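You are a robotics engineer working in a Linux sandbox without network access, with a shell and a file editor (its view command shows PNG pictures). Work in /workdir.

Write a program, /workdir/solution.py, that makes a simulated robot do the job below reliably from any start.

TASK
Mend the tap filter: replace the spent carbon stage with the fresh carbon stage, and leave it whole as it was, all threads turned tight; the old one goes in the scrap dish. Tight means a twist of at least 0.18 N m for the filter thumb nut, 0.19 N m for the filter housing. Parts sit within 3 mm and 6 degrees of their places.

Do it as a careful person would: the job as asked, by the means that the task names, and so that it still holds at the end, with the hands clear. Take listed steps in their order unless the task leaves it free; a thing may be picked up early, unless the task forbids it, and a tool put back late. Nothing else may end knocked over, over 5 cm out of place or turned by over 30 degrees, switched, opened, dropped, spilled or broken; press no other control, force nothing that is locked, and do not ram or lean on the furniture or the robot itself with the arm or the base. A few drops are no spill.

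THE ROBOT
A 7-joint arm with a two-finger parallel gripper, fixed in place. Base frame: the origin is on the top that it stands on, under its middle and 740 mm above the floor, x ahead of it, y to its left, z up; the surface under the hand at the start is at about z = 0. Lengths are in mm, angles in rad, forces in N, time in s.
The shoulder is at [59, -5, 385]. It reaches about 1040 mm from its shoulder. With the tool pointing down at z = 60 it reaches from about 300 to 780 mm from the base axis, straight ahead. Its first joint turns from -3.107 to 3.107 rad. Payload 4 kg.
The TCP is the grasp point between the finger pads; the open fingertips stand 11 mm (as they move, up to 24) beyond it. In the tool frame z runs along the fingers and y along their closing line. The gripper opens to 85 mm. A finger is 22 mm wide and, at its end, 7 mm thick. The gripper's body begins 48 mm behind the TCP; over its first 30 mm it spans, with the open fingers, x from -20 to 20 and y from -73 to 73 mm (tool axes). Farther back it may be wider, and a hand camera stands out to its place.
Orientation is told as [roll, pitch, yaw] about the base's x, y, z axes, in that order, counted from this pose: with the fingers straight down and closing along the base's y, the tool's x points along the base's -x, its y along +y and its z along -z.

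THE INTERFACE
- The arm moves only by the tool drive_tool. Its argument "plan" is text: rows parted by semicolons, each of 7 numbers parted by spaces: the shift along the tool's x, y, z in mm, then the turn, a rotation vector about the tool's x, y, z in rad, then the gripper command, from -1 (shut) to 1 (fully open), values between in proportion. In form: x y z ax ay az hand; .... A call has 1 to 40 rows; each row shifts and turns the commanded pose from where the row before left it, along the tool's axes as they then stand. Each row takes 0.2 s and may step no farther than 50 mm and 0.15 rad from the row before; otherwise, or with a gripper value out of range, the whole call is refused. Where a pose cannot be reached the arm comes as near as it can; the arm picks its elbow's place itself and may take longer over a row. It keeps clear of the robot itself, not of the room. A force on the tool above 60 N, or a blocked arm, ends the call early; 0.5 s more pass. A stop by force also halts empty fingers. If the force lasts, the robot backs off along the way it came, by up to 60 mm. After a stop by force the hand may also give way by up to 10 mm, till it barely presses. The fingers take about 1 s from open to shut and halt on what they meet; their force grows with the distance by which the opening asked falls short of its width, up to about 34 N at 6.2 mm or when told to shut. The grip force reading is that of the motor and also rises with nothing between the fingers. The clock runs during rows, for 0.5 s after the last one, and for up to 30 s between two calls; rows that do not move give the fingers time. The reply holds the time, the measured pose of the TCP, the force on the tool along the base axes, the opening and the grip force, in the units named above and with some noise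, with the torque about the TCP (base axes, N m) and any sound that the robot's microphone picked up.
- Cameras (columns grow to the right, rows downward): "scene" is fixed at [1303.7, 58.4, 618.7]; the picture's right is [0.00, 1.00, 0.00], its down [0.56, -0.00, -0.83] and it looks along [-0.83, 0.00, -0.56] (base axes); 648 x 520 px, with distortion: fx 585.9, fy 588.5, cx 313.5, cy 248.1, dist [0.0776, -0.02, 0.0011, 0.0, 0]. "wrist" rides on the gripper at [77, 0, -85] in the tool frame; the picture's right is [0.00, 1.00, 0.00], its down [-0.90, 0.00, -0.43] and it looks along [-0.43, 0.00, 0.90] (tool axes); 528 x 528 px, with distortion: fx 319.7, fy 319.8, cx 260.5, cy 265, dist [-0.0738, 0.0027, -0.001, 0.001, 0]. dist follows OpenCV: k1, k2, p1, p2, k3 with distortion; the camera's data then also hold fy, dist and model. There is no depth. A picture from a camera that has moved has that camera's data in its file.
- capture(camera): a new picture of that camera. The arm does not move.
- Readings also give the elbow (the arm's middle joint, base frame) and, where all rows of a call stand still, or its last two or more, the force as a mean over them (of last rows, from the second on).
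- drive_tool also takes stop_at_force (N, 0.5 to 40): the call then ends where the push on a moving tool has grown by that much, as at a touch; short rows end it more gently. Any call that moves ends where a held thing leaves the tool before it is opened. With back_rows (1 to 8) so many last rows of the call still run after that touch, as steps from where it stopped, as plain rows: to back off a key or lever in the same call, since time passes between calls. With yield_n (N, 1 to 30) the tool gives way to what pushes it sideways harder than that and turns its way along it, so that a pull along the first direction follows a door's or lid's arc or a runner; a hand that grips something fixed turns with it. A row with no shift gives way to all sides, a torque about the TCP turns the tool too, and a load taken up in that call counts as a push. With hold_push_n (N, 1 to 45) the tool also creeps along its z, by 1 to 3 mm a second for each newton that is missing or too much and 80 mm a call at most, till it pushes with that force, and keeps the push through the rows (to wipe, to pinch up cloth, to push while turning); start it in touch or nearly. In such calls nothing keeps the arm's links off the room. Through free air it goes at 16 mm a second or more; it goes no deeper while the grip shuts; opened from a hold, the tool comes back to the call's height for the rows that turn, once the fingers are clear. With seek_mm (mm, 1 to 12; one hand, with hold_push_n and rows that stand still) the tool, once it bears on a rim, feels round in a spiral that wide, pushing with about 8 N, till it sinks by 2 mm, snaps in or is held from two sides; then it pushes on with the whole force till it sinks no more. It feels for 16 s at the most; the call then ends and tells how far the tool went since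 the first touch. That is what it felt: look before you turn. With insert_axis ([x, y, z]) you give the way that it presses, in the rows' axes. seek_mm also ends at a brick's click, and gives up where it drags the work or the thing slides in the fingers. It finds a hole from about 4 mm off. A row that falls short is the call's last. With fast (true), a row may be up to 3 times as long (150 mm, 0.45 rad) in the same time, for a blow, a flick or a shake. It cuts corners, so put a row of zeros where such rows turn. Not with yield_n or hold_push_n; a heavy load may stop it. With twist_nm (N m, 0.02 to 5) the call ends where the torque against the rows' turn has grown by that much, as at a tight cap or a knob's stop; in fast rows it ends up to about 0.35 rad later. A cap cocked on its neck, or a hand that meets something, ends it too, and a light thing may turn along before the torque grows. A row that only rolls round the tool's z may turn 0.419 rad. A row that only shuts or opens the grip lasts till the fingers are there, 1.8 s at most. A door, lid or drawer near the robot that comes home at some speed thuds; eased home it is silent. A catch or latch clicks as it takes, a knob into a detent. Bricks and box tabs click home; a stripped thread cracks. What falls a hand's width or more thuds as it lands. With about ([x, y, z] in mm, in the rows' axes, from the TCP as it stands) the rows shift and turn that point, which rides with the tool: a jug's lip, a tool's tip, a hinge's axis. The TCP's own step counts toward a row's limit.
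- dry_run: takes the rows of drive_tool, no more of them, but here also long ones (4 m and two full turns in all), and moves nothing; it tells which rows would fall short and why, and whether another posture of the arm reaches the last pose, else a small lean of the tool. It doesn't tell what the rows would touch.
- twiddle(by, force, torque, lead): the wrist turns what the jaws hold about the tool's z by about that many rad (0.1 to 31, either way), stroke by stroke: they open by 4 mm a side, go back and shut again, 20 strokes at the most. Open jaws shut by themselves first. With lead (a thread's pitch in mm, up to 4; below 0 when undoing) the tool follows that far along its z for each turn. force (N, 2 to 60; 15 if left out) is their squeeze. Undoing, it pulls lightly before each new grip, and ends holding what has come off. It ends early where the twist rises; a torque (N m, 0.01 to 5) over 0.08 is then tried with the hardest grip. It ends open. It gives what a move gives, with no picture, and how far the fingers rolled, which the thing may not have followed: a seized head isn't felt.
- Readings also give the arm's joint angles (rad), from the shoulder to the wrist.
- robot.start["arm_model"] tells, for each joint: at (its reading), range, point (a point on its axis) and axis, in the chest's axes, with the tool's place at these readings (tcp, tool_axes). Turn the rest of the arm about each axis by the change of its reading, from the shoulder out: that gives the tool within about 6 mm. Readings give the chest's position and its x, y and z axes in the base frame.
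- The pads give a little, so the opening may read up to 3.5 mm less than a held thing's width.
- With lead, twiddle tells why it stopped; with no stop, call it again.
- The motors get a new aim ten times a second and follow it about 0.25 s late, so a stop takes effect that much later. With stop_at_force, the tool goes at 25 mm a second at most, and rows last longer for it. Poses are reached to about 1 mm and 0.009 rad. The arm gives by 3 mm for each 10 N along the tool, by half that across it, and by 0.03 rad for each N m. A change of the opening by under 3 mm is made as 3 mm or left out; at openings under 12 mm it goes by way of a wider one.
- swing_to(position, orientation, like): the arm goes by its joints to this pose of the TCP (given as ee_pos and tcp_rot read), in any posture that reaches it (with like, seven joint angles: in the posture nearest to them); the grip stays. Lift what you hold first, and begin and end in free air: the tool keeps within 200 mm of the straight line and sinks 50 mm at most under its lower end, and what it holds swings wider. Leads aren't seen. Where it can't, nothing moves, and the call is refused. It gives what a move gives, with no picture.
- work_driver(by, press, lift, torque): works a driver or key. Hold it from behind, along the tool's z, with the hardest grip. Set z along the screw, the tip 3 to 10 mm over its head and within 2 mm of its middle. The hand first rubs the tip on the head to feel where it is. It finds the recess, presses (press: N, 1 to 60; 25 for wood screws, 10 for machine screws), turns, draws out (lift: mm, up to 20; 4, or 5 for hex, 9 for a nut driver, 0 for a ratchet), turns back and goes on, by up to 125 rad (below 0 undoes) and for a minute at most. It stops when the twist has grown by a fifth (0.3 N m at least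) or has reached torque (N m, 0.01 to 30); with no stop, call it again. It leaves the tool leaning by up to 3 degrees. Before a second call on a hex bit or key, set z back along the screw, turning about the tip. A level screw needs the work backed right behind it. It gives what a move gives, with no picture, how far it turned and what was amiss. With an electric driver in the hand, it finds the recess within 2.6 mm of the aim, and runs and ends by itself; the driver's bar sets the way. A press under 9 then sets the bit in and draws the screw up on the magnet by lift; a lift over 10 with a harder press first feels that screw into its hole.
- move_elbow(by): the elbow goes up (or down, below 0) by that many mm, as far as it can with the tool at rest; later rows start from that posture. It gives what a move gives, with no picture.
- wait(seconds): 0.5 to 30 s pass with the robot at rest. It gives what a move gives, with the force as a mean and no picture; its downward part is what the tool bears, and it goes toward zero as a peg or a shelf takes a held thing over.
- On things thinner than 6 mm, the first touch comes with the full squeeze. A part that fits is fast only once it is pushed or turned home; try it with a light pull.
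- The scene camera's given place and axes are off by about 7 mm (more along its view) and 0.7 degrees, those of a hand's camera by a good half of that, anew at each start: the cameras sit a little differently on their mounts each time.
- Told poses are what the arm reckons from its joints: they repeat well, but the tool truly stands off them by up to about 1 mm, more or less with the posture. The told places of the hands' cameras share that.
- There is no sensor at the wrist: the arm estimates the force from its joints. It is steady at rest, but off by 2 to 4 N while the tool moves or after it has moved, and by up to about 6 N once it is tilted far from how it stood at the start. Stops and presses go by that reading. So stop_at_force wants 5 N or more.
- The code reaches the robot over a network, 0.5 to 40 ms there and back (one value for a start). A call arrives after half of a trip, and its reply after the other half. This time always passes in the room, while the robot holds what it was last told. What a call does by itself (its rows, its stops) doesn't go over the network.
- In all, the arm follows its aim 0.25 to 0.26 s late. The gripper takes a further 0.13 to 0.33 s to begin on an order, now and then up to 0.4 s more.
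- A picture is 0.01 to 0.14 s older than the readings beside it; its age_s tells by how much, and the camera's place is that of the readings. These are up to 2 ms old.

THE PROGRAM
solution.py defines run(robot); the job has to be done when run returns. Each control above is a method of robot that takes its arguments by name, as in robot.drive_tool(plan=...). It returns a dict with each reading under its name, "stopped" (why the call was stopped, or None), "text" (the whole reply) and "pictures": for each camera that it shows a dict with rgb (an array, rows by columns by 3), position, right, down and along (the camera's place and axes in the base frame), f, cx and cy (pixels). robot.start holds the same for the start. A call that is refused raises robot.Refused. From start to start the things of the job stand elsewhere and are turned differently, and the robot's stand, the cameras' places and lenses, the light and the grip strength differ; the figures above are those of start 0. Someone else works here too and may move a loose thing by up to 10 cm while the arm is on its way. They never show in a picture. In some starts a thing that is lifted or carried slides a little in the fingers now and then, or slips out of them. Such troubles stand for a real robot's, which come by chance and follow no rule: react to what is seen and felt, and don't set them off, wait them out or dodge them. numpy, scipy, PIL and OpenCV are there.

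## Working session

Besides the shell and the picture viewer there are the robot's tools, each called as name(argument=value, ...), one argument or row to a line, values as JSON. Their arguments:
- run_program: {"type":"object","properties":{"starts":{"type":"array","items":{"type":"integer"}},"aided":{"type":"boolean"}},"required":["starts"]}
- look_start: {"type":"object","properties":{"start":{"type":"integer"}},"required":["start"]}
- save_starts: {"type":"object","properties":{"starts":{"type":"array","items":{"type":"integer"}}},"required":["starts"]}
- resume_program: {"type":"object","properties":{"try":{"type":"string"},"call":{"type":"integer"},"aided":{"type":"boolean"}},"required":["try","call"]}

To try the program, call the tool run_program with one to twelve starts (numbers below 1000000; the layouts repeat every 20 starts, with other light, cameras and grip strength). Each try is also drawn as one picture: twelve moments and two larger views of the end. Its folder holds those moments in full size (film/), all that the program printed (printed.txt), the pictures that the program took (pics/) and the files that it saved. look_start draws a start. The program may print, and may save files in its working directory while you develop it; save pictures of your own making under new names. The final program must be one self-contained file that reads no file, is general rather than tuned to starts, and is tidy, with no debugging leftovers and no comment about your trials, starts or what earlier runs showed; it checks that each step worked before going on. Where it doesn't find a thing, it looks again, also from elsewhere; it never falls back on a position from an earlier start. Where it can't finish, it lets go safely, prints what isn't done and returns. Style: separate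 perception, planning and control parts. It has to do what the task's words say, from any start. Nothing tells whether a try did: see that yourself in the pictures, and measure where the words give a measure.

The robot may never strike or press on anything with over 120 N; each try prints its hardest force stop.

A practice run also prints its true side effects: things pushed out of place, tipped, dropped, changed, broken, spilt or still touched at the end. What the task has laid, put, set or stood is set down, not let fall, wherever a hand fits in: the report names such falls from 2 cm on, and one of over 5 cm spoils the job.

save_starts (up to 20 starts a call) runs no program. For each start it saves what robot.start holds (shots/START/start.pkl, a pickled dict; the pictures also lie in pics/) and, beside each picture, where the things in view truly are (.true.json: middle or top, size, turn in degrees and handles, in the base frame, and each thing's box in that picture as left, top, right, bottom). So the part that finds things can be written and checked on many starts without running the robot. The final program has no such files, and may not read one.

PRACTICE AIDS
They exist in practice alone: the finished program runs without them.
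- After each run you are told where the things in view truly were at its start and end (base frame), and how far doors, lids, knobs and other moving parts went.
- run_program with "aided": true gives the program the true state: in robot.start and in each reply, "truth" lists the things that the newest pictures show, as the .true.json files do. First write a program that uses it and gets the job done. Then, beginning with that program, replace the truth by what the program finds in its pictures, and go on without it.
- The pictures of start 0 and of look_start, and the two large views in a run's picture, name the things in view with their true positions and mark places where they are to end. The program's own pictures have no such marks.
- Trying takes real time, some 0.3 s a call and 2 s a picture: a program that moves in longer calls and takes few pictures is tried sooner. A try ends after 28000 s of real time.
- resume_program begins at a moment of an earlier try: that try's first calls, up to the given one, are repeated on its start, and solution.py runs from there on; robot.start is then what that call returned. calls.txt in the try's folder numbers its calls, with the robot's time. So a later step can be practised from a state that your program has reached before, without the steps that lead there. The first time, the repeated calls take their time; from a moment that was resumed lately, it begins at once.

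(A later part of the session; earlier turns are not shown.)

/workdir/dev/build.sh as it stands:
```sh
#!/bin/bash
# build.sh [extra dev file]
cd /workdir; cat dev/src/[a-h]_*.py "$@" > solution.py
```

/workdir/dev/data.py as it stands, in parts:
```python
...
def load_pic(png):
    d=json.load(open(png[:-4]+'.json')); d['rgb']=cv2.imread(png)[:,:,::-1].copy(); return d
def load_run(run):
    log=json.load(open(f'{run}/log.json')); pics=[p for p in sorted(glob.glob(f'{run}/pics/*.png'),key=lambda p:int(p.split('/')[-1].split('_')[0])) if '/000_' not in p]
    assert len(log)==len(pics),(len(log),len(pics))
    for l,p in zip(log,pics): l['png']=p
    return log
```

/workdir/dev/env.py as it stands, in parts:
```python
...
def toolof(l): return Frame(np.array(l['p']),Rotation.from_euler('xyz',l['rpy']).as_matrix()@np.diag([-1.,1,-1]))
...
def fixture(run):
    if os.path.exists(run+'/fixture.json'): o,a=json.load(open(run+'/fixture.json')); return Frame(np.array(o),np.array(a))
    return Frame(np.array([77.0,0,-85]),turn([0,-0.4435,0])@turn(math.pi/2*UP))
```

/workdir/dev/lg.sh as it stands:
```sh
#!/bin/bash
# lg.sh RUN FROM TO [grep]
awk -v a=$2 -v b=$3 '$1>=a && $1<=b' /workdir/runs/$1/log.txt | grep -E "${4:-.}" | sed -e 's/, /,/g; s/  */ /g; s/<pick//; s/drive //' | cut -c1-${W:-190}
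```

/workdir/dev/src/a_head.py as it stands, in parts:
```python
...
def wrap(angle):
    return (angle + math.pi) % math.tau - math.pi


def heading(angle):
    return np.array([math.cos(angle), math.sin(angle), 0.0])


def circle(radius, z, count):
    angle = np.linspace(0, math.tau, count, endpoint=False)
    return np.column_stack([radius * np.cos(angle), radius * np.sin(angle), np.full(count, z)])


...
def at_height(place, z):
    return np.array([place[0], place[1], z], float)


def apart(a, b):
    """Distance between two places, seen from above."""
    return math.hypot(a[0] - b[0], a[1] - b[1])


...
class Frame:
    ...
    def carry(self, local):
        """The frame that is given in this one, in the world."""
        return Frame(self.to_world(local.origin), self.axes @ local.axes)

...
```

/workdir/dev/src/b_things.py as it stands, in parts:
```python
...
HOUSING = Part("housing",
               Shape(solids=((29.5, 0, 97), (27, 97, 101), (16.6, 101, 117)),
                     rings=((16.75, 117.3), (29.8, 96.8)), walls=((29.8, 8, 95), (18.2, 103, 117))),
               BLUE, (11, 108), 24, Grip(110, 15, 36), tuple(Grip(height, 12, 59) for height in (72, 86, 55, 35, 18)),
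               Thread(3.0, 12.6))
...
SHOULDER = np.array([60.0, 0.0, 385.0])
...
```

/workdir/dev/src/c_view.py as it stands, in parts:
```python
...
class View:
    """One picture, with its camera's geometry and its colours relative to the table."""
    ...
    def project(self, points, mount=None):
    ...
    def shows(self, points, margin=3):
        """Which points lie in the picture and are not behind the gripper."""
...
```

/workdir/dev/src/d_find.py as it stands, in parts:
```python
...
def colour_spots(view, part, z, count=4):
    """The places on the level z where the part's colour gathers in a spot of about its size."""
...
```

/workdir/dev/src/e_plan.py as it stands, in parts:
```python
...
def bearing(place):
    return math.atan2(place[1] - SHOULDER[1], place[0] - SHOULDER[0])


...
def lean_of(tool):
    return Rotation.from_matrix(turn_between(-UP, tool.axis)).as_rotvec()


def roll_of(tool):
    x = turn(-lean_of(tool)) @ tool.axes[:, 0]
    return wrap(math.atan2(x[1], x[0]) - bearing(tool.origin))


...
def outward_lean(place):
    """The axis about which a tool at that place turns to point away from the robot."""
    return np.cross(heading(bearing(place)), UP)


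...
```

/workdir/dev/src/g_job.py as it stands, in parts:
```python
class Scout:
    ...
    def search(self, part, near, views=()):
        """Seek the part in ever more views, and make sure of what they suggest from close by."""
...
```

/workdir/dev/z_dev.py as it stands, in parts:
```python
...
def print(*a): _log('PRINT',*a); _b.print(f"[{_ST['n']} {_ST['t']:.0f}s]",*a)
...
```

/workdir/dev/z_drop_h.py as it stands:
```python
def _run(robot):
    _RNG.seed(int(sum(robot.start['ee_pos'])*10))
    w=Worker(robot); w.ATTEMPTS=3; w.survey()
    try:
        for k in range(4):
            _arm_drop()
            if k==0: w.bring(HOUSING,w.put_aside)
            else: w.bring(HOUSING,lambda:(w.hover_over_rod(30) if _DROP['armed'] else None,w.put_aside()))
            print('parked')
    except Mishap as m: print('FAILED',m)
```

run_program(
  starts=[100,101,103,105,107,108,109,111,113,115,116,119],
  aided=true,
)

```text
start 100: the program ran to its end; ended at 437 s after 276 calls; force stops 0; side effects: none; picture: runs/023_start100/film.png
truly, at the start (base frame, mm): filter foot middle [514.0, 173.0, 62.0], turned -48.0 degrees; mineral stage middle [495.0, 160.0, 36.0], turned -48.0 degrees; fresh carbon stage middle [672.0, -2.0, 12.0], turned -101.0 degrees; sediment stage middle [495.0, 160.0, 84.0], turned -48.0 degrees; filter thumb nut middle [495.0, 160.0, 103.0], turned -48.0 degrees; filter housing middle [495.0, 160.0, 83.0], turned -48.0 degrees; spent carbon stage middle [495.0, 160.0, 60.0], turned -48.0 degrees; filter scrap top [758.0, 174.0, 5.0], turned -36.0 degrees; leaflet middle [577.0, 444.0, 133.0], turned 9.0 degrees
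truly, at the end (base frame, mm): filter foot middle [514.0, 173.0, 62.0], turned -48.0 degrees; mineral stage middle [495.0, 160.0, 36.0], turned -48.0 degrees; fresh carbon stage middle [672.0, -2.0, 12.0], turned -101.0 degrees; sediment stage middle [495.0, 160.0, 84.0], turned -48.0 degrees; filter thumb nut middle [495.0, 160.0, 103.0], turned -48.0 degrees; filter housing middle [191.0, -135.0, 30.0], turned 34.0 degrees; spent carbon stage middle [495.0, 160.0, 60.0], turned -48.0 degrees; filter scrap top [758.0, 174.0, 5.0], turned -36.0 degrees
[100 146s] DROP housing at 26 -> 424 z 30 tilt 90
[100 146s] Housing: dropped.
[263 419s] Housing: it has been moved.
[274 433s] Housing: it has been moved.
[276 437s] FAILED too many mishaps with the housing

start 101: the program ran to its end; ended at 683 s after 570 calls; force stops 0; side effects: filter housing on the floor; picture: runs/023_start101/film.png
truly, at the start (base frame, mm): filter foot middle [424.0, 214.0, 62.0], turned 66.0 degrees; mineral stage middle [443.0, 201.0, 36.0], turned 66.0 degrees; fresh carbon stage middle [589.0, 288.0, 12.0], turned 10.0 degrees; sediment stage middle [443.0, 201.0, 84.0], turned 66.0 degrees; filter thumb nut middle [443.0, 201.0, 103.0], turned 66.0 degrees; filter housing middle [443.0, 201.0, 83.0], turned 66.0 degrees; spent carbon stage middle [443.0, 201.0, 60.0], turned 66.0 degrees; filter scrap top [642.0, 446.0, 5.0], turned 40.0 degrees
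truly, at the end (base frame, mm): filter foot middle [424.0, 214.0, 62.0], turned 67.0 degrees; mineral stage middle [444.0, 202.0, 36.0], turned 67.0 degrees; fresh carbon stage middle [589.0, 288.0, 12.0], turned 10.0 degrees; sediment stage middle [444.0, 202.0, 84.0], turned 67.0 degrees; filter thumb nut middle [444.0, 202.0, 103.0], turned 67.0 degrees; spent carbon stage middle [444.0, 202.0, 60.0], turned 67.0 degrees; filter scrap top [642.0, 446.0, 5.0], turned 40.0 degrees; leaflet middle [346.0, 561.0, 133.0], turned 27.0 degrees
[97 135s] DROP housing at 24 -> 0 z 89 tilt 0
[97 135s] Housing: dropped.
[133 179s] parked
[150 204s] DROP housing at 20 -> 1452 z -695 tilt 90
[150 204s] Housing: dropped.
[352 437s] Housing: the housing is nowhere to be seen.
[568 681s] Housing: the housing is nowhere to be seen.
[570 683s] FAILED too many mishaps with the housing

start 103: the program ran to its end; ended at 198 s after 148 calls; force stops 0; side effects: none; picture: runs/023_start103/film.png
truly, at the start (base frame, mm): filter foot middle [439.0, -153.0, 62.0], turned 164.0 degrees; mineral stage middle [448.0, -132.0, 36.0], turned 164.0 degrees; fresh carbon stage middle [551.0, 7.0, 12.0], turned -152.0 degrees; sediment stage middle [448.0, -132.0, 84.0], turned 164.0 degrees; filter thumb nut middle [448.0, -132.0, 103.0], turned 164.0 degrees; filter housing middle [448.0, -132.0, 83.0], turned 164.0 degrees; spent carbon stage middle [448.0, -132.0, 60.0], turned 164.0 degrees; filter scrap top [364.0, 96.0, 5.0], turned 139.0 degrees; leaflet middle [312.0, -360.0, 133.0], turned 136.0 degrees; scrap dish middle [364.0, 96.0, 13.0], turned 139.0 degrees
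truly, at the end (base frame, mm): filter foot middle [439.0, -153.0, 62.0], turned 164.0 degrees; mineral stage middle [448.0, -132.0, 36.0], turned 164.0 degrees; fresh carbon stage middle [551.0, 7.0, 12.0], turned -152.0 degrees; sediment stage middle [448.0, -132.0, 84.0], turned 164.0 degrees; filter thumb nut middle [448.0, -132.0, 103.0], turned 164.0 degrees; filter housing middle [596.0, -181.0, 29.0], turned -89.0 degrees; spent carbon stage middle [448.0, -132.0, 60.0], turned 164.0 degrees; filter scrap top [364.0, 96.0, 5.0], turned 139.0 degrees; leaflet middle [312.0, -360.0, 133.0], turned 136.0 degrees; scrap dish middle [364.0, 96.0, 13.0], turned 139.0 degrees
[97 131s] DROP housing at 51 -> 149 z 30 tilt 90
[97 131s] Housing: dropped.
[119 159s] Housing: there is no free place to set it down.
[143 190s] Housing: there is no free place to set it down.
[148 198s] FAILED too many mishaps with the housing

start 105: the program ran to its end; ended at 481 s after 373 calls; force stops 0; side effects: none; picture: runs/023_start105/film.png
truly, at the start (base frame, mm): filter foot middle [416.0, 183.0, 62.0], turned -175.0 degrees; mineral stage middle [417.0, 205.0, 36.0], turned -175.0 degrees; fresh carbon stage middle [268.0, 337.0, 12.0], turned 63.0 degrees; sediment stage middle [417.0, 205.0, 84.0], turned -175.0 degrees; filter housing middle [417.0, 205.0, 83.0], turned -175.0 degrees; spent carbon stage middle [417.0, 205.0, 60.0], turned -175.0 degrees; filter scrap top [189.0, 194.0, 5.0], turned -180.0 degrees; leaflet middle [381.0, -86.0, 133.0], turned -168.0 degrees
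truly, at the end (base frame, mm): filter foot middle [420.0, 183.0, 62.0], turned -171.0 degrees; mineral stage middle [420.0, 206.0, 36.0], turned -171.0 degrees; fresh carbon stage middle [268.0, 337.0, 12.0], turned 63.0 degrees; sediment stage middle [420.0, 206.0, 84.0], turned -171.0 degrees; filter thumb nut middle [420.0, 206.0, 103.0], turned -171.0 degrees; spent carbon stage middle [420.0, 206.0, 60.0], turned -171.0 degrees; filter scrap top [189.0, 194.0, 5.0], turned -180.0 degrees; leaflet middle [381.0, -86.0, 133.0], turned -168.0 degrees; scrap dish middle [189.0, 194.0, 13.0], turned -180.0 degrees
[89 127s] DROP housing at 68 -> 131 z 30 tilt 90
[89 127s] Housing: dropped.
[163 225s] parked
[180 244s] DROP housing at 85 -> 1038 z 30 tilt 90
[180 244s] Housing: dropped.
[287 374s] Housing: the housing is nowhere to be seen.
[371 478s] Housing: the housing is nowhere to be seen.
[373 481s] FAILED too many mishaps with the housing

start 107: the program ran to its end; ended at 653 s after 490 calls; force stops 0; side effects: none; picture: runs/023_start107/film.png
truly, at the start (base frame, mm): filter foot middle [624.0, -163.0, 62.0], turned 150.0 degrees; mineral stage middle [639.0, -145.0, 36.0], turned 150.0 degrees; fresh carbon stage middle [371.0, -364.0, 12.0], turned 68.0 degrees; sediment stage middle [639.0, -145.0, 84.0], turned 150.0 degrees; filter thumb nut middle [639.0, -145.0, 103.0], turned 150.0 degrees; filter housing middle [639.0, -145.0, 83.0], turned 150.0 degrees; spent carbon stage middle [639.0, -145.0, 60.0], turned 150.0 degrees; filter scrap top [328.0, -212.0, 5.0], turned -25.0 degrees; scrap dish middle [328.0, -212.0, 13.0], turned -25.0 degrees; leaflet middle [232.0, -485.0, 133.0], turned 135.0 degrees
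truly, at the end (base frame, mm): filter foot middle [624.0, -163.0, 62.0], turned 150.0 degrees; mineral stage middle [639.0, -145.0, 36.0], turned 150.0 degrees; fresh carbon stage middle [371.0, -364.0, 12.0], turned 68.0 degrees; sediment stage middle [639.0, -145.0, 84.0], turned 150.0 degrees; filter thumb nut middle [639.0, -145.0, 103.0], turned 150.0 degrees; filter housing middle [627.0, -184.0, 136.0], turned -147.0 degrees; spent carbon stage middle [639.0, -145.0, 60.0], turned 150.0 degrees; filter scrap top [328.0, -212.0, 5.0], turned -25.0 degrees
[91 134s] DROP housing at 27 -> 24 z 135 tilt 26
[91 134s] Housing: dropped.
[272 375s] Housing: the housing is nowhere to be seen.
[488 651s] Housing: the housing is nowhere to be seen.
[490 654s] FAILED too many mishaps with the housing

start 108: the program ran to its end; ended at 443 s after 320 calls; force stops 0; side effects: none; picture: runs/023_start108/film.png
truly, at the start (base frame, mm): filter foot middle [667.0, -272.0, 62.0], turned 63.0 degrees; mineral stage middle [686.0, -286.0, 36.0], turned 63.0 degrees; fresh carbon stage middle [505.0, -161.0, 12.0], turned -39.0 degrees; sediment stage middle [686.0, -286.0, 84.0], turned 63.0 degrees; filter thumb nut middle [686.0, -286.0, 103.0], turned 63.0 degrees; filter housing middle [686.0, -286.0, 83.0], turned 63.0 degrees; spent carbon stage middle [686.0, -286.0, 60.0], turned 63.0 degrees; filter scrap top [495.0, -17.0, 5.0], turned -145.0 degrees; leaflet middle [279.0, -300.0, 133.0], turned 152.0 degrees
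truly, at the end (base frame, mm): filter foot middle [669.0, -273.0, 62.0], turned 66.0 degrees; mineral stage middle [688.0, -285.0, 36.0], turned 66.0 degrees; fresh carbon stage middle [505.0, -161.0, 12.0], turned -39.0 degrees; sediment stage middle [688.0, -285.0, 84.0], turned 66.0 degrees; filter thumb nut middle [688.0, -285.0, 103.0], turned 66.0 degrees; filter housing middle [585.0, -157.0, 30.0], turned 10.0 degrees; spent carbon stage middle [688.0, -285.0, 60.0], turned 66.0 degrees; filter scrap top [495.0, -17.0, 5.0], turned -145.0 degrees; scrap dish middle [495.0, -17.0, 13.0], turned -145.0 degrees; leaflet middle [279.0, -300.0, 133.0], turned 152.0 degrees
[95 137s] DROP housing at 63 -> 164 z 30 tilt 90
[95 137s] Housing: dropped.
[250 346s] Housing: the fingers find no way to it.
[318 440s] Housing: the fingers find no way to it.
[320 443s] FAILED too many mishaps with the housing

start 109: the program ran to its end; ended at 1155 s after 859 calls; force stops 0; side effects: none; picture: runs/023_start109/film.png
truly, at the start (base frame, mm): filter foot middle [605.0, -190.0, 62.0], turned 141.0 degrees; mineral stage middle [622.0, -175.0, 36.0], turned 141.0 degrees; fresh carbon stage middle [401.0, -236.0, 12.0], turned -51.0 degrees; sediment stage middle [622.0, -175.0, 84.0], turned 141.0 degrees; filter thumb nut middle [622.0, -175.0, 103.0], turned 141.0 degrees; filter housing middle [622.0, -175.0, 83.0], turned 141.0 degrees; spent carbon stage middle [622.0, -175.0, 60.0], turned 141.0 degrees; filter scrap top [345.0, -121.0, 5.0], turned 144.0 degrees; leaflet middle [289.0, -442.0, 133.0], turned 117.0 degrees; scrap dish middle [345.0, -121.0, 13.0], turned 144.0 degrees
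truly, at the end (base frame, mm): filter foot middle [605.0, -190.0, 62.0], turned 141.0 degrees; mineral stage middle [622.0, -175.0, 36.0], turned 141.0 degrees; fresh carbon stage middle [399.0, -238.0, 12.0], turned -52.0 degrees; sediment stage middle [622.0, -175.0, 84.0], turned 141.0 degrees; filter thumb nut middle [622.0, -175.0, 103.0], turned 141.0 degrees; filter housing middle [468.0, -110.0, 30.0], turned 152.0 degrees; spent carbon stage middle [622.0, -175.0, 60.0], turned 141.0 degrees; filter scrap top [344.0, -121.0, 5.0], turned 144.0 degrees; scrap dish middle [344.0, -121.0, 13.0], turned 144.0 degrees; leaflet middle [278.0, -442.0, 133.0], turned 120.0 degrees
[97 138s] DROP housing at 73 -> 142 z 30 tilt 90
[97 138s] Housing: dropped.
[222 309s] parked
[239 330s] DROP housing at 35 -> 101 z 40 tilt 109
[239 330s] Housing: dropped.
[365 507s] Housing: there is no free place to set it down.
[455 633s] parked
[472 653s] DROP housing at 54 -> 151 z 29 tilt 90
[472 653s] Housing: dropped.
[531 729s] parked
[548 750s] DROP housing at 22 -> 168 z 30 tilt 90
[548 750s] Housing: dropped.
[657 887s] Housing: the fingers find no way to it.
[857 1151s] Housing: the fingers find no way to it.
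[859 1154s] FAILED too many mishaps with the housing

start 111: the program ran to its end; ended at 486 s after 370 calls; force stops 0; side effects: none; picture: runs/023_start111/film.png
truly, at the start (base frame, mm): filter foot middle [634.0, -238.0, 62.0], turned -179.0 degrees; mineral stage middle [638.0, -215.0, 36.0], turned -179.0 degrees; fresh carbon stage middle [464.0, -102.0, 12.0], turned -108.0 degrees; sediment stage middle [638.0, -215.0, 84.0], turned -179.0 degrees; filter housing middle [638.0, -215.0, 83.0], turned -179.0 degrees; spent carbon stage middle [638.0, -215.0, 60.0], turned -179.0 degrees; filter scrap top [345.0, -36.0, 5.0], turned 104.0 degrees; scrap dish middle [345.0, -36.0, 13.0], turned 104.0 degrees; leaflet middle [355.0, -411.0, 133.0], turned 145.0 degrees
truly, at the end (base frame, mm): filter foot middle [634.0, -238.0, 62.0], turned -179.0 degrees; mineral stage middle [638.0, -215.0, 36.0], turned -179.0 degrees; fresh carbon stage middle [464.0, -102.0, 12.0], turned -108.0 degrees; sediment stage middle [638.0, -215.0, 84.0], turned -179.0 degrees; filter thumb nut middle [638.0, -215.0, 103.0], turned -179.0 degrees; filter housing middle [647.0, -116.0, 40.0], turned -170.0 degrees; spent carbon stage middle [638.0, -215.0, 60.0], turned -179.0 degrees; filter scrap top [345.0, -36.0, 5.0], turned 104.0 degrees; scrap dish middle [345.0, -36.0, 13.0], turned 104.0 degrees; leaflet middle [355.0, -411.0, 133.0], turned 145.0 degrees
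[98 132s] DROP housing at 91 -> 150 z 30 tilt 90
[98 132s] Housing: dropped.
[164 221s] parked
[181 241s] DROP housing at 57 -> 136 z 30 tilt 90
[181 241s] Housing: dropped.
[248 328s] parked
[265 349s] DROP housing at 0 -> 0 z 89 tilt 0
[265 349s] Housing: dropped.
[301 394s] parked
[314 411s] Housing: stopped in row 2: the held thing left the tool; the commanded pose is now the measured one.
[340 442s] DROP housing at 12 -> 99 z 40 tilt 109
[340 442s] Housing: dropped.
[368 483s] Housing: it has been moved.
[370 486s] FAILED too many mishaps with the housing

start 113: the program ran to its end; ended at 182 s after 129 calls; force stops 0; side effects: none; picture: runs/023_start113/film.png
truly, at the start (base frame, mm): filter foot middle [356.0, 336.0, 62.0], turned 86.0 degrees; mineral stage middle [378.0, 331.0, 36.0], turned 86.0 degrees; fresh carbon stage middle [548.0, 445.0, 12.0], turned -3.0 degrees; sediment stage middle [378.0, 331.0, 84.0], turned 86.0 degrees; filter housing middle [378.0, 331.0, 83.0], turned 86.0 degrees; spent carbon stage middle [378.0, 331.0, 60.0], turned 86.0 degrees; filter scrap top [531.0, 613.0, 5.0], turned 11.0 degrees
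truly, at the end (base frame, mm): filter foot middle [356.0, 336.0, 62.0], turned 86.0 degrees; mineral stage middle [378.0, 331.0, 36.0], turned 86.0 degrees; fresh carbon stage middle [548.0, 445.0, 12.0], turned -3.0 degrees; sediment stage middle [378.0, 331.0, 84.0], turned 86.0 degrees; filter thumb nut middle [378.0, 331.0, 103.0], turned 86.0 degrees; filter housing middle [477.0, 317.0, 40.0], turned 67.0 degrees; spent carbon stage middle [378.0, 331.0, 60.0], turned 86.0 degrees; filter scrap top [531.0, 613.0, 5.0], turned 11.0 degrees; scrap dish middle [531.0, 613.0, 13.0], turned 11.0 degrees
[95 135s] DROP housing at 23 -> 100 z 40 tilt 109
[95 135s] Housing: dropped.
[116 165s] Housing: it has been moved.
[127 178s] Housing: it has been moved.
[129 182s] FAILED too many mishaps with the housing

start 115: the program ran to its end; ended at 560 s after 402 calls; force stops 0; side effects: none; picture: runs/023_start115/film.png
truly, at the start (base frame, mm): filter foot middle [112.0, -569.0, 62.0], turned 89.0 degrees; mineral stage middle [135.0, -573.0, 36.0], turned 89.0 degrees; fresh carbon stage middle [250.0, -332.0, 12.0], turned 8.0 degrees; sediment stage middle [135.0, -573.0, 84.0], turned 89.0 degrees; filter thumb nut middle [135.0, -573.0, 103.0], turned 89.0 degrees; filter housing middle [135.0, -573.0, 83.0], turned 89.0 degrees; spent carbon stage middle [135.0, -573.0, 60.0], turned 89.0 degrees; filter scrap top [47.0, -247.0, 5.0], turned 81.0 degrees; leaflet middle [-165.0, -509.0, 133.0], turned 83.0 degrees; scrap dish middle [47.0, -247.0, 13.0], turned 81.0 degrees
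truly, at the end (base frame, mm): filter foot middle [112.0, -569.0, 62.0], turned 89.0 degrees; mineral stage middle [135.0, -573.0, 36.0], turned 89.0 degrees; fresh carbon stage middle [250.0, -332.0, 12.0], turned 8.0 degrees; sediment stage middle [135.0, -573.0, 84.0], turned 89.0 degrees; filter thumb nut middle [135.0, -573.0, 103.0], turned 89.0 degrees; filter housing middle [252.0, -493.0, 30.0], turned 126.0 degrees; spent carbon stage middle [135.0, -573.0, 60.0], turned 89.0 degrees; filter scrap top [46.0, -247.0, 5.0], turned 81.0 degrees; scrap dish middle [46.0, -247.0, 13.0], turned 81.0 degrees; leaflet middle [-165.0, -509.0, 133.0], turned 83.0 degrees
[92 128s] DROP housing at 37 -> 263 z 29 tilt 90
[92 128s] Housing: dropped.
[181 248s] parked
[198 268s] DROP housing at 58 -> 141 z 30 tilt 90
[198 268s] Housing: dropped.
[338 479s] Housing: the fingers find no way to it.
[400 557s] Housing: the fingers find no way to it.
[402 560s] FAILED too many mishaps with the housing

start 116: the program ran to its end; ended at 706 s after 519 calls; force stops 0; side effects: none; picture: runs/023_start116/film.png
truly, at the start (base frame, mm): filter foot middle [669.0, -253.0, 62.0], turned -119.0 degrees; mineral stage middle [651.0, -239.0, 36.0], turned -119.0 degrees; fresh carbon stage middle [509.0, -148.0, 12.0], turned 100.0 degrees; sediment stage middle [651.0, -239.0, 84.0], turned -119.0 degrees; filter thumb nut middle [651.0, -239.0, 103.0], turned -119.0 degrees; filter housing middle [651.0, -239.0, 83.0], turned -119.0 degrees; spent carbon stage middle [651.0, -239.0, 60.0], turned -119.0 degrees; filter scrap top [321.0, -233.0, 5.0], turned 170.0 degrees; scrap dish middle [321.0, -233.0, 13.0], turned 170.0 degrees
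truly, at the end (base frame, mm): filter foot middle [669.0, -253.0, 62.0], turned -118.0 degrees; mineral stage middle [650.0, -239.0, 36.0], turned -118.0 degrees; fresh carbon stage middle [509.0, -148.0, 12.0], turned 100.0 degrees; sediment stage middle [650.0, -239.0, 84.0], turned -118.0 degrees; filter thumb nut middle [650.0, -239.0, 103.0], turned -118.0 degrees; filter housing middle [669.0, 58.0, 30.0], turned -11.0 degrees; spent carbon stage middle [650.0, -239.0, 60.0], turned -118.0 degrees; filter scrap top [321.0, -233.0, 5.0], turned 170.0 degrees
[112 158s] DROP housing at 26 -> 1 z 89 tilt 0
[112 158s] Housing: dropped.
[148 202s] parked
[165 227s] DROP housing at 46 -> 298 z 30 tilt 90
[165 227s] Housing: dropped.
[349 471s] Housing: the fingers find no way to it.
[517 703s] Housing: the fingers find no way to it.
[519 706s] FAILED too many mishaps with the housing

start 119: the program ran to its end; ended at 460 s after 340 calls; force stops 0; side effects: none; picture: runs/023_start119/film.png
truly, at the start (base frame, mm): filter foot middle [525.0, -354.0, 62.0], turned 106.0 degrees; mineral stage middle [547.0, -351.0, 36.0], turned 106.0 degrees; fresh carbon stage middle [434.0, -225.0, 12.0], turned 12.0 degrees; sediment stage middle [547.0, -351.0, 84.0], turned 106.0 degrees; filter housing middle [547.0, -351.0, 83.0], turned 106.0 degrees; spent carbon stage middle [547.0, -351.0, 60.0], turned 106.0 degrees; filter scrap top [564.0, -38.0, 5.0], turned 171.0 degrees; leaflet middle [229.0, -409.0, 133.0], turned 132.0 degrees; scrap dish middle [564.0, -38.0, 13.0], turned 171.0 degrees
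truly, at the end (base frame, mm): filter foot middle [525.0, -354.0, 62.0], turned 106.0 degrees; mineral stage middle [547.0, -351.0, 36.0], turned 106.0 degrees; fresh carbon stage middle [434.0, -225.0, 12.0], turned 12.0 degrees; sediment stage middle [547.0, -351.0, 84.0], turned 106.0 degrees; filter thumb nut middle [547.0, -351.0, 103.0], turned 106.0 degrees; filter housing middle [980.0, -837.0, 29.0], turned -61.0 degrees; spent carbon stage middle [547.0, -351.0, 60.0], turned 106.0 degrees; filter scrap top [564.0, -38.0, 5.0], turned 171.0 degrees; leaflet middle [229.0, -409.0, 133.0], turned 132.0 degrees; scrap dish middle [564.0, -38.0, 13.0], turned 171.0 degrees
[91 130s] DROP housing at 64 -> 650 z 29 tilt 90
[91 130s] Housing: dropped.
[206 285s] Housing: the housing is nowhere to be seen.
[338 457s] Housing: the housing is nowhere to be seen.
[340 460s] FAILED too many mishaps with the housing
```

```bash
cd /workdir
W=200 dev/lg.sh 023_start103 98 122 'plan_grip|track|take|PRINT|cand|fit_held|stopped'; echo; W=200 dev/lg.sh 023_start108 96 200 'plan_grip|track|take|PRINT|fit_held|stopped|lower' | head -24
```

```text
 103 136.2 candidates housing 0.86 [537.7,-152.5,28.5] ax [1.0,0.023,0.0]; 0.46 [373.0,-234.8,28.5] ax [0.495,0.869,0.0]; 0.42 [342.2,-65.3,28.5] ax [0.729,-0.685,0.0] T [596.0,-151.0,30.0] tilt 90 ya
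 106 140.5 candidates housing 0.82 [537.2,-152.5,28.5] ax [1.0,0.023,0.0]; 0.54 [448.4,-225.7,28.5] ax [-0.706,0.708,0.0]; 0.50 [342.8,-47.4,28.5] ax [0.261,-0.965,-0.0] T [596.0,-151.0,30.0] tilt 90 
 106 140.5 plan_grip housing cost 10.8 lean [-0.24,0.52,0.0] roll 0.2 h 72
 107 144.3 set_fingers<hover_over<take p [595.8,-151.3,208.5] r [0.0,-0.005,-1.751] F [1.2,-0.6,1.2] tq 0.06 g 78.7 j [-0.4,1.4] 
 111 150.4 PIC 21 from_hand<hover_over<take
 111 150.4 track housing True (0.76,0.76) [537.3,-152.5,28.5] ax [1.0,0.025,0.0] T [596.0,-151.0,30.0] tilt 90 yaw -88.0
 113 153.9 feel<take p [614.6,-148.0,38.5] r [0.281,-0.51,3.026] F [2.5,-0.9,1.2] tq -0.14 g 78.7 j [0.1,0.1] {'stop_at_force': 9.0}
 114 154.9 wait rest<from_hand<take p [614.7,-148.0,38.9] r [0.281,-0.51,3.026] F [2.5,-1.0,1.2] tq -0.15 g 78.7 j [0.1,0.1] 
 115 154.9 PIC 22 from_hand<take
 116 156.8 set_fingers<shut_fingers<take p [614.7,-148.0,39.0] r [0.281,-0.51,3.026] F [2.2,-0.8,1.2] tq -0.06 g 58.1 j [0.1,0.1] 
 119 158.8 PIC 23 from_hand<shut_fingers<take
 119 158.8 take [-61.9,0.5,48.7] ax [0.863,-0.009,-0.505]
 119 158.8 PRINT Housing: there is no free place to set it down.
 122 163.4 feel<lower_and_open<let_go p [614.6,-147.9,39.0] r [0.281,-0.51,3.026] F [1.2,-0.4,1.6] tq -0.06 g 58.1 j [0.1,0.1] {'stop_at_force': 6.0} stopped in row 2: the force on the tool changed by

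 177 241.6 plan_grip housing cost 9.1 lean [-0.77,-0.15,0.0] roll -1.1 h 72
 178 245.2 set_fingers<hover_over<take p [690.3,-285.6,262.6] r [0.0,0.0,0.725] F [-0.7,-1.1,-0.5] tq -0.13 g 78.4 j [0.5,-1.9] 
 183 253.4 PIC 46 from_hand<hover_over<take
 183 253.4 track housing False (0.0,0.9) [595.5,-213.9,28.5] ax [-0.191,0.982,-0.0] T [585.0,-157.0,30.0] tilt 90 yaw 10.0
 190 263.2 plan_grip housing cost 9.1 lean [-0.77,-0.14,0.0] roll -1.1 h 72
 191 266.1 set_fingers<hover_over<take p [586.3,-157.0,209.1] r [0.005,0.001,1.721] F [-0.4,-1.2,1.1] tq 0.02 g 78.4 j [-0.3,-1.3] 
 195 271.1 PIC 49 from_hand<hover_over<take
 195 271.1 track housing False (0.0,0.92) [596.1,-214.0,28.5] ax [-0.184,0.983,-0.0] T [585.0,-157.0,30.0] tilt 90 yaw 10.0
```

```bash
cd /workdir && W=200 dev/lg.sh 023_start115 199 300 'plan_grip|track|take|PRINT|fit_held|stopped|lower' | head -16; echo;  W=200 dev/lg.sh 023_start116 166 300 'plan_grip|track|take|PRINT|fit_held|stopped|lower' | head -14; echo; W=200 dev/lg.sh 023_start109 549 660 'plan_grip|track|take|PRINT|fit_held|stopped|lower' | head -14
```

```text
 277 390.8 plan_grip housing cost 7.4 lean [-0.47,0.63,0.0] roll -1.3 h 72
 278 393.5 set_fingers<hover_over<take p [307.8,-499.1,208.2] r [-0.001,0.0,-2.55] F [-0.2,2.2,-1.4] tq -0.06 g 78.0 j [0.3,1.9] 
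 283 406.6 PIC 72 from_hand<hover_over<take
 283 406.6 track housing False (0.0,0.81) [202.4,-530.6,28.5] ax [0.8,0.6,0.0] T [252.0,-493.0,30.0] tilt 90 yaw 126.0
 290 415.1 plan_grip housing cost 7.4 lean [-0.47,0.63,0.0] roll -1.3 h 72
 291 417.3 set_fingers<hover_over<take p [253.2,-492.1,208.3] r [-0.001,0.0,0.611] F [0.8,3.3,-1.8] tq -0.01 g 78.0 j [-0.2,-1.4] 
 295 422.9 PIC 75 from_hand<hover_over<take
 295 422.9 track housing False (0.0,0.83) [206.2,-527.2,28.5] ax [0.8,0.6,0.0] T [252.0,-493.0,30.0] tilt 90 yaw 126.0

 211 283.6 plan_grip housing cost 7.3 lean [0.77,-0.16,0.0] roll 1.3 h 72
 212 286.1 set_fingers<hover_over<take p [720.8,27.2,208.7] r [-0.002,0.002,-3.098] F [0.3,2.9,0.0] tq -0.05 g 78.5 j [-0.3,-0.1] 
 217 295.4 PIC 46 from_hand<hover_over<take
 217 295.4 track housing False (0.0,0.83) [680.8,116.1,28.5] ax [-0.208,-0.978,-0.0] T [669.0,58.0,30.0] tilt 90 yaw -11.0
 234 313.9 plan_grip housing cost 7.3 lean [0.76,-0.19,0.0] roll 1.3 h 72
 235 315.7 set_fingers<hover_over<take p [626.2,39.7,208.1] r [-0.002,0.0,-1.072] F [0.2,1.3,0.6] tq 0.19 g 78.5 j [0.2,2.1] 
 239 321.0 PIC 53 from_hand<hover_over<take
 239 321.0 track housing False (0.0,0.75) [685.3,113.4,28.5] ax [-0.242,-0.97,-0.0] T [669.0,58.0,30.0] tilt 90 yaw -11.0
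 259 344.4 plan_grip housing cost 7.3 lean [0.77,-0.16,0.0] roll 1.3 h 72
 260 346.2 set_fingers<hover_over<take p [691.3,43.9,207.9] r [0.002,0.002,-3.07] F [1.4,1.5,-1.8] tq 0.04 g 78.5 j [0.5,0.2] 
 264 352.6 PIC 61 from_hand<hover_over<take
 264 352.6 track housing False (0.0,0.76) [680.8,115.4,28.5] ax [-0.207,-0.978,-0.0] T [669.0,58.0,30.0] tilt 90 yaw -11.0
 284 374.5 plan_grip housing cost 7.3 lean [0.76,-0.19,0.0] roll 1.3 h 72
 285 376.3 set_fingers<hover_over<take p [625.4,38.7,208.4] r [0.0,0.0,-1.07] F [0.8,1.7,-1.1] tq -0.01 g 78.5 j [0.1,2.0] 

 563 767.6 plan_grip housing cost 13.3 lean [0.47,-0.23,0.0] roll 1.3 h 35
 564 770.8 set_fingers<hover_over<take p [476.2,-186.7,209.0] r [0.002,0.0,-2.21] F [0.6,1.2,0.5] tq -0.04 g 78.8 j [-0.4,1.1] 
 568 774.7 PIC 127 from_hand<hover_over<take
 568 774.7 track housing False (0.0,0.87) [492.7,-56.7,28.5] ax [-0.443,-0.897,-0.0] T [468.0,-110.0,30.0] tilt 90 yaw 152.0
 578 788.2 plan_grip housing cost 13.0 lean [0.46,-0.25,0.0] roll 1.3 h 35
 579 790.7 set_fingers<hover_over<take p [459.9,-202.9,209.0] r [-0.002,0.004,-2.278] F [-0.1,1.6,0.1] tq 0.07 g 78.8 j [-0.4,1.1] 
 583 795.0 PIC 131 from_hand<hover_over<take
 583 795.0 track housing False (0.0,0.85) [495.8,-58.0,28.5] ax [-0.478,-0.878,-0.0] T [468.0,-110.0,30.0] tilt 90 yaw 152.0
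 602 817.9 plan_grip housing cost 13.0 lean [0.46,-0.25,0.0] roll 1.3 h 35
 603 820.6 set_fingers<hover_over<take p [459.3,-203.9,208.6] r [0.002,0.0,-2.318] F [0.3,1.0,0.6] tq -0.04 g 78.8 j [-0.4,1.0] 
 608 827.3 PIC 138 from_hand<hover_over<take
 608 827.3 track housing False (0.0,0.85) [495.8,-58.2,28.5] ax [-0.477,-0.879,-0.0] T [468.0,-110.0,30.0] tilt 90 yaw 152.0
 624 846.0 plan_grip housing cost 13.3 lean [0.47,-0.23,0.0] roll 1.3 h 35
 625 848.5 set_fingers<hover_over<take p [461.7,-202.2,208.4] r [-0.002,0.0,-2.316] F [0.0,0.1,1.0] tq 0.15 g 78.8 j [0.1,1.4] 
```

```bash
cd /workdir && W=210 dev/lg.sh 023_start100 101 276 'plan_grip|  track|  take|PRINT|fit_held|stopped|lower|feel' | tail -9; cat > dev/t25.py <<'E'
from dev.env import *
import re,sys
X=[];Y=[]
for run in glob.glob('runs/02[23]_*'):
    for line in open(run+'/log.txt'):
        g=re.search(r' p (\[.*?\]) r (\[.*?\]).* j (\[.*?\])',line)
        if g:
            t=toolof(dict(p=json.loads(g[1]),rpy=json.loads(g[2]))); l=lean_of(t); j=json.loads(g[3])
            if np.linalg.norm(l)>0.3:
                o=heading(bearing(t.origin)); X.append([roll_of(t),l@o,l@outward_lean(t.origin),apart(t.origin,SHOULDER),j[0]]); Y.append(j[1])
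X=np.array(X);Y=np.array(Y); X,i=np.unique(X.round(1),axis=0,return_index=True); Y=Y[i]
d=wrap(Y-X[:,0]); A=np.column_stack([X[:,1],X[:,1]*X[:,2],X[:,4]]); c=np.linalg.lstsq(A,d,rcond=None)[0]; print(len(d),c,(d-A@c).std())
c=np.linalg.lstsq(A[:,:1],d,rcond=None)[0]; print(c,(d-A[:,:1]@c).std(),np.abs(d-A[:,:1]@c).max(), np.abs(Y).max())
E
python3 -m dev.t25; grep -c "fell short" runs/023_*/log.txt | tr '\n' ' '
```

```text
 254 408.4 plan_grip housing cost 13.7 lean [0.43,0.29,0.0] roll -0.2 h 35
 259 414.6 track housing True (0.55,0.55) [157.1,-83.2,28.5] ax [0.55,-0.835,-0.0] T [191.0,-135.0,30.0] tilt 90 yaw 34.0
 261 418.0 feel<take p [180.0,-117.5,38.9] r [0.002,-0.525,2.15] F [0.6,1.3,-0.3] tq 0.06 g 78.5 j [0.2,0.3] {'stop_at_force': 9.0}
 263 419.0 PRINT Housing: it has been moved.
 265 423.0 plan_grip housing cost 13.7 lean [0.44,0.29,0.0] roll -0.2 h 35
 270 428.1 track housing True (0.58,0.58) [157.4,-83.2,28.5] ax [0.55,-0.835,-0.0] T [191.0,-135.0,30.0] tilt 90 yaw 34.0
 272 431.6 feel<take p [180.5,-117.6,39.5] r [0.0,-0.524,2.154] F [-1.0,0.7,-0.4] tq -0.1 g 78.5 j [0.2,0.3] {'stop_at_force': 9.0}
 274 432.7 PRINT Housing: it has been moved.
 276 436.6 PRINT FAILED too many mishaps with the housing
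484 [1.4  2.31 0.84] 0.3752438768006476
[1.2] 0.49327445343281157 2.121925732412764 3.1
runs/023_start100/log.txt:0 runs/023_start101/log.txt:0 runs/023_start103/log.txt:0 runs/023_start105/log.txt:0 runs/023_start107/log.txt:0 runs/023_start108/log.txt:0 runs/023_start109/log.txt:0 runs/023_start111/log.txt:0 runs/023_start113/log.txt:0 runs/023_start115/log.txt:0 runs/023_start116/log.txt:0 runs/023_start119/log.txt:0 
```

```bash
cd /workdir && cat > dev/t26.py <<'E'
from dev.env import *
import sys,re
# views with a fallen housing: what do the sightings give?
def true_pose(t):
    a=math.radians(t['yaw']+90); tl=math.radians(t['tilt'])
    return np.array(t['centre']),tl
S=[]
for run in sorted(glob.glob('runs/023_*')):
    L=load_run(run); m=np.array(json.load(open(run+'/mount.json'))); fix=fixture(run); seen=set(); pic=None
    for line in open(run+'/log.txt'):
        w=line.split()
        if len(w)>3 and w[2]=='PIC': pic=int(w[3])
        if len(w)>3 and w[2]=='candidates' and w[3]=='housing':
            l=L[pic]; g=re.search(r'T (\[.*?\]) tilt (\d+)',line); c=np.array(json.loads(g[1])); tilt=int(g[2])
            key=(tuple(np.round(c/10)),l['cam'],tuple(np.round(np.array(l['p'])/20)) if l['cam']=='wrist' else 0,round(l['rpy'][2]*2) if l['cam']=='wrist' else 0)
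            if key in seen or tilt<60 or c[2]<0 or np.hypot(c[0],c[1])>900: continue
            seen.add(key); t=toolof(l)
            v=View(load_pic(l['png']),t.carry(fix),m,t,l['gap']) if l['cam']=='wrist' else View(load_pic(l['png']))
            if v.shows(c+circle(45,0,8)).all(): S.append(dict(run=run,pic=pic,l=l,c=c,tilt=tilt,foot=at_height(l['truth']['mineral stage']['centre'],0),best=line.split('housing')[1][:50]))
pickle.dump(S,open('/tmp/S.pkl','wb')); print(len(S))
for s in S:
    g=re.match(r' ([\d.]+) (\[.*?\]) ax (\[.*?\])?',s['best']+']]')
    ok=g and np.linalg.norm(np.array(json.loads(g[2]))[:2]-s['c'][:2])<75
    s['ok']=ok
    print(s['run'][9:],s['pic'],s['l']['cam'][0],int(s['l']['p'][2]),'d',int(apart(s['c'],s['foot'])),s['tilt'],g and g[1],'ok' if ok else 'MISS',end=' | ')
E
python3 -m dev.t26 | sed 's/start//g' | cut -c1-5000
```

```text
167
100 21 s 262 d 423 90 0.81 MISS | 100 22 w 209 d 423 90 0.38 ok | 100 24 w 209 d 423 90 0.41 MISS | 100 25 w 208 d 423 90 0.44 ok | 100 26 w 209 d 423 90 0.45 MISS | 100 31 w 208 d 423 90 0.39 ok | 100 32 w 208 d 423 90 0.44 ok | 100 33 w 208 d 423 90 0.39 ok | 100 34 w 208 d 423 90 0.44 ok | 100 35 w 208 d 423 90 0.48 ok | 100 40 w 209 d 423 90 0.42 ok | 100 43 w 208 d 423 90 0.45 MISS | 100 58 w 208 d 423 90 0.39 MISS | 100 59 w 208 d 423 90 0.41 ok | 100 62 w 207 d 423 90 0.36 MISS | 100 63 w 208 d 423 90 0.36 MISS | 100 66 w 208 d 423 90 0.30 ok | 100 67 w 208 d 423 90 0.32 ok | 100 69 w 208 d 423 90 0.73 ok | 103 19 w 310 d 149 90 0.86 ok | 103 20 w 208 d 149 90 0.82 ok | 103 24 w 309 d 154 90 0.77 ok | 103 25 w 208 d 154 90 0.87 ok | 105 19 w 309 d 132 90 0.62 ok | 105 20 w 208 d 132 90 0.53 ok | 105 22 w 208 d 132 90 0.48 ok | 105 25 s 208 d 132 90 0.71 MISS | 105 26 w 208 d 132 90 0.61 ok | 108 19 w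 309 d 164 90 0.40 MISS | 108 22 w 208 d 164 90 0.44 ok | 108 23 s 208 d 164 90 0.70 MISS | 108 24 w 208 d 164 90 0.36 MISS | 108 25 w 208 d 164 90 0.58 MISS | 108 26 w 208 d 164 90 0.40 MISS | 108 27 w 208 d 164 90 0.45 MISS | 108 28 w 208 d 164 90 0.44 MISS | 108 29 w 208 d 164 90 0.46 ok | 108 30 w 208 d 164 90 0.44 MISS | 108 31 w 208 d 164 90 0.38 MISS | 108 32 w 330 d 164 90 0.43 MISS | 108 34 w 207 d 164 90 0.42 MISS | 108 35 w 208 d 164 90 0.47 MISS | 108 36 w 329 d 164 90 0.49 ok | 108 37 w 208 d 164 90 0.33 MISS | 108 39 w 208 d 164 90 0.43 MISS | 108 40 w 207 d 164 90 0.44 ok | 108 41 w 208 d 164 90 0.39 ok | 108 42 w 328 d 164 90 0.84 ok | 108 43 w 208 d 164 90 0.47 MISS | 108 44 w 207 d 164 90 0.46 ok | 108 45 w 262 d 164 90 0.65 ok | 108 47 w 309 d 164 90 0.65 ok | 108 48 w 209 d 164 90 0.86 ok | 108 50 w 310 d 164 90 0.78 ok | 108 53 w 207 d 164 90 0.80 ok | 108 56 w 208 d 164 90 0.58 MISS | 108 57 w 207 d 164 90 0.45 ok | 108 60 w 309 d 164 90 0.51 ok | 108 77 w 310 d 164 90 0.49 ok | 109 19 w 310 d 142 90 0.45 ok | 109 20 w 208 d 142 90 0.60 MISS | 109 22 s 209 d 142 90 0.84 ok | 109 25 w 207 d 142 90 0.42 MISS | 109 26 w 208 d 142 90 0.39 ok | 109 27 w 238 d 142 90 0.43 ok | 109 39 w 329 d 142 90 0.86 ok | 109 40 w 209 d 142 90 0.51 ok | 109 41 w 262 d 142 90 0.37 MISS | 109 42 w 207 d 142 90 0.41 MISS | 109 43 w 207 d 142 90 0.71 ok | 109 58 w 310 d 100 109 0.56 ok | 109 59 w 208 d 100 109 0.51 ok | 109 60 w 262 d 100 109 0.50 ok | 109 61 w 208 d 100 109 0.49 ok | 109 62 s 208 d 100 109 0.62 MISS | 109 66 w 208 d 100 109 0.60 ok | 109 68 w 309 d 100 109 0.57 ok | 109 69 w 208 d 100 109 0.49 ok | 109 70 w 262 d 100 109 0.61 ok | 109 91 w 310 d 159 90 0.98 ok | 109 92 w 208 d 159 90 0.76 ok | 109 107 w 309 d 150 90 0.86 ok | 109 108 w 207 d 150 90 0.62 ok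 | 109 123 w 309 d 167 90 0.86 ok | 109 124 w 207 d 167 90 0.68 MISS | 109 125 w 266 d 167 90 0.80 ok | 109 126 w 209 d 167 90 0.61 ok | 109 128 w 309 d 167 90 0.86 ok | 109 130 w 209 d 167 90 0.87 ok | 109 134 w 209 d 167 90 0.51 ok | 109 139 w 310 d 167 90 0.88 ok | 109 152 w 207 d 167 90 0.86 ok | 109 166 w 207 d 167 90 0.39 ok | 109 168 s 208 d 167 90 0.51 MISS | 109 173 w 329 d 167 90 0.84 ok | 109 174 w 208 d 167 90 0.89 ok | 109 182 w 208 d 167 90 0.85 ok | 109 185 w 208 d 167 90 0.57 MISS | 109 201 w 208 d 167 90 0.91 ok | 111 19 w 309 d 149 90 0.87 ok | 111 20 w 208 d 149 90 0.47 MISS | 111 23 w 208 d 149 90 0.74 ok | 111 38 w 310 d 136 90 0.77 ok | 111 39 w 209 d 136 90 0.40 ok | 111 73 w 310 d 99 109 0.50 ok | 111 74 w 208 d 99 109 0.45 ok | 111 76 w 264 d 99 109 0.48 ok | 111 77 w 208 d 99 109 0.63 ok | 113 19 w 309 d 99 109 0.50 ok | 113 20 w 207 d 99 109 0.43 ok | 113 21 w 265 d 99 109 0.56 ok | 115 19 w 310 d 262 90 0.90 ok | 115 20 w 208 d 262 90 0.49 MISS | 115 25 w 208 d 262 90 0.51 MISS | 115 26 w 208 d 262 90 0.43 MISS | 115 27 s 208 d 262 90 0.68 ok | 115 28 w 208 d 262 90 0.83 MISS | 115 31 w 207 d 262 90 0.62 ok | 115 46 w 310 d 141 90 0.60 MISS | 115 56 w 262 d 141 90 0.62 MISS | 115 57 s 262 d 141 90 0.76 ok | 115 58 w 208 d 141 90 0.64 MISS | 115 60 w 208 d 141 90 0.41 ok | 115 63 w 208 d 141 90 0.43 MISS | 115 66 w 208 d 141 90 0.42 MISS | 115 68 w 207 d 141 90 0.46 ok | 115 69 w 208 d 141 90 0.40 ok | 115 71 w 208 d 141 90 0.68 ok | 115 73 w 310 d 141 90 0.82 ok | 115 74 w 208 d 141 90 0.82 ok | 115 76 w 308 d 141 90 0.86 ok | 115 82 w 310 d 141 90 0.86 ok | 115 88 w 309 d 141 90 0.90 ok | 116 43 w 329 d 297 90 0.70 ok | 116 44 w 208 d 297 90 0.41 ok | 116 45 w 208 d 297 90 0.88 ok | 116 47 w 309 d 297 90 0.39 ok | 116 48 w 208 d 297 90 0.40 ok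 | 116 49 w 208 d 297 90 0.38 ok | 116 51 w 329 d 297 90 0.49 ok | 116 52 w 208 d 297 90 0.55 ok | 116 54 w 310 d 297 90 0.82 ok | 116 55 w 208 d 297 90 0.41 ok | 116 56 w 208 d 297 90 0.44 ok | 116 58 w 330 d 297 90 0.45 ok | 116 59 w 330 d 297 90 0.91 ok | 116 60 w 208 d 297 90 0.90 ok | 116 63 w 209 d 297 90 0.41 ok | 116 64 w 208 d 297 90 0.38 ok | 116 72 w 207 d 297 90 0.39 ok | 116 75 w 329 d 297 90 0.91 ok | 116 76 w 329 d 297 90 0.39 ok | 116 77 w 348 d 297 90 0.4
```

```bash
cd /workdir && cat > dev/t27.py <<'E'
from dev.env import *
S=pickle.load(open('/tmp/S.pkl','rb'))
def view(s):
    run=s['run']; l=s['l']; t=toolof(l); m=np.array(json.load(open(run+'/mount.json')))
    return View(load_pic(l['png']),t.carry(fixture(run)),m,t,l['gap']) if l['cam']=='wrist' else View(load_pic(l['png']))
if __name__=='__main__':
    ims=[]
    for r,p in [('108',19),('108',22),('115',20),('115',46),('111',39),('113',20),('116',47),('100',22)]:
        s=[s for s in S if s['run'].endswith(r) and s['pic']==p][0]; v=view(s)
        c=v.project(s['c']).astype(int); h=130
        im=v.smooth[...,::-1].astype(np.uint8).copy()
        for q in colour_spots(v,HOUSING,28.5): cv2.circle(im,tuple(v.project(q).astype(int)),3,(0,0,255),-1)
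        im=cv2.copyMakeBorder(im,h,h,h,h,0)[c[1]:c[1]+2*h,c[0]:c[0]+2*h]; ims.append(cv2.resize(im,(340,340)))
    cv2.imwrite('/tmp/a.png',np.vstack([np.hstack(ims[:4]),np.hstack(ims[4:])]))
E
python3 -m dev.t27
```

```text
(no output)
```

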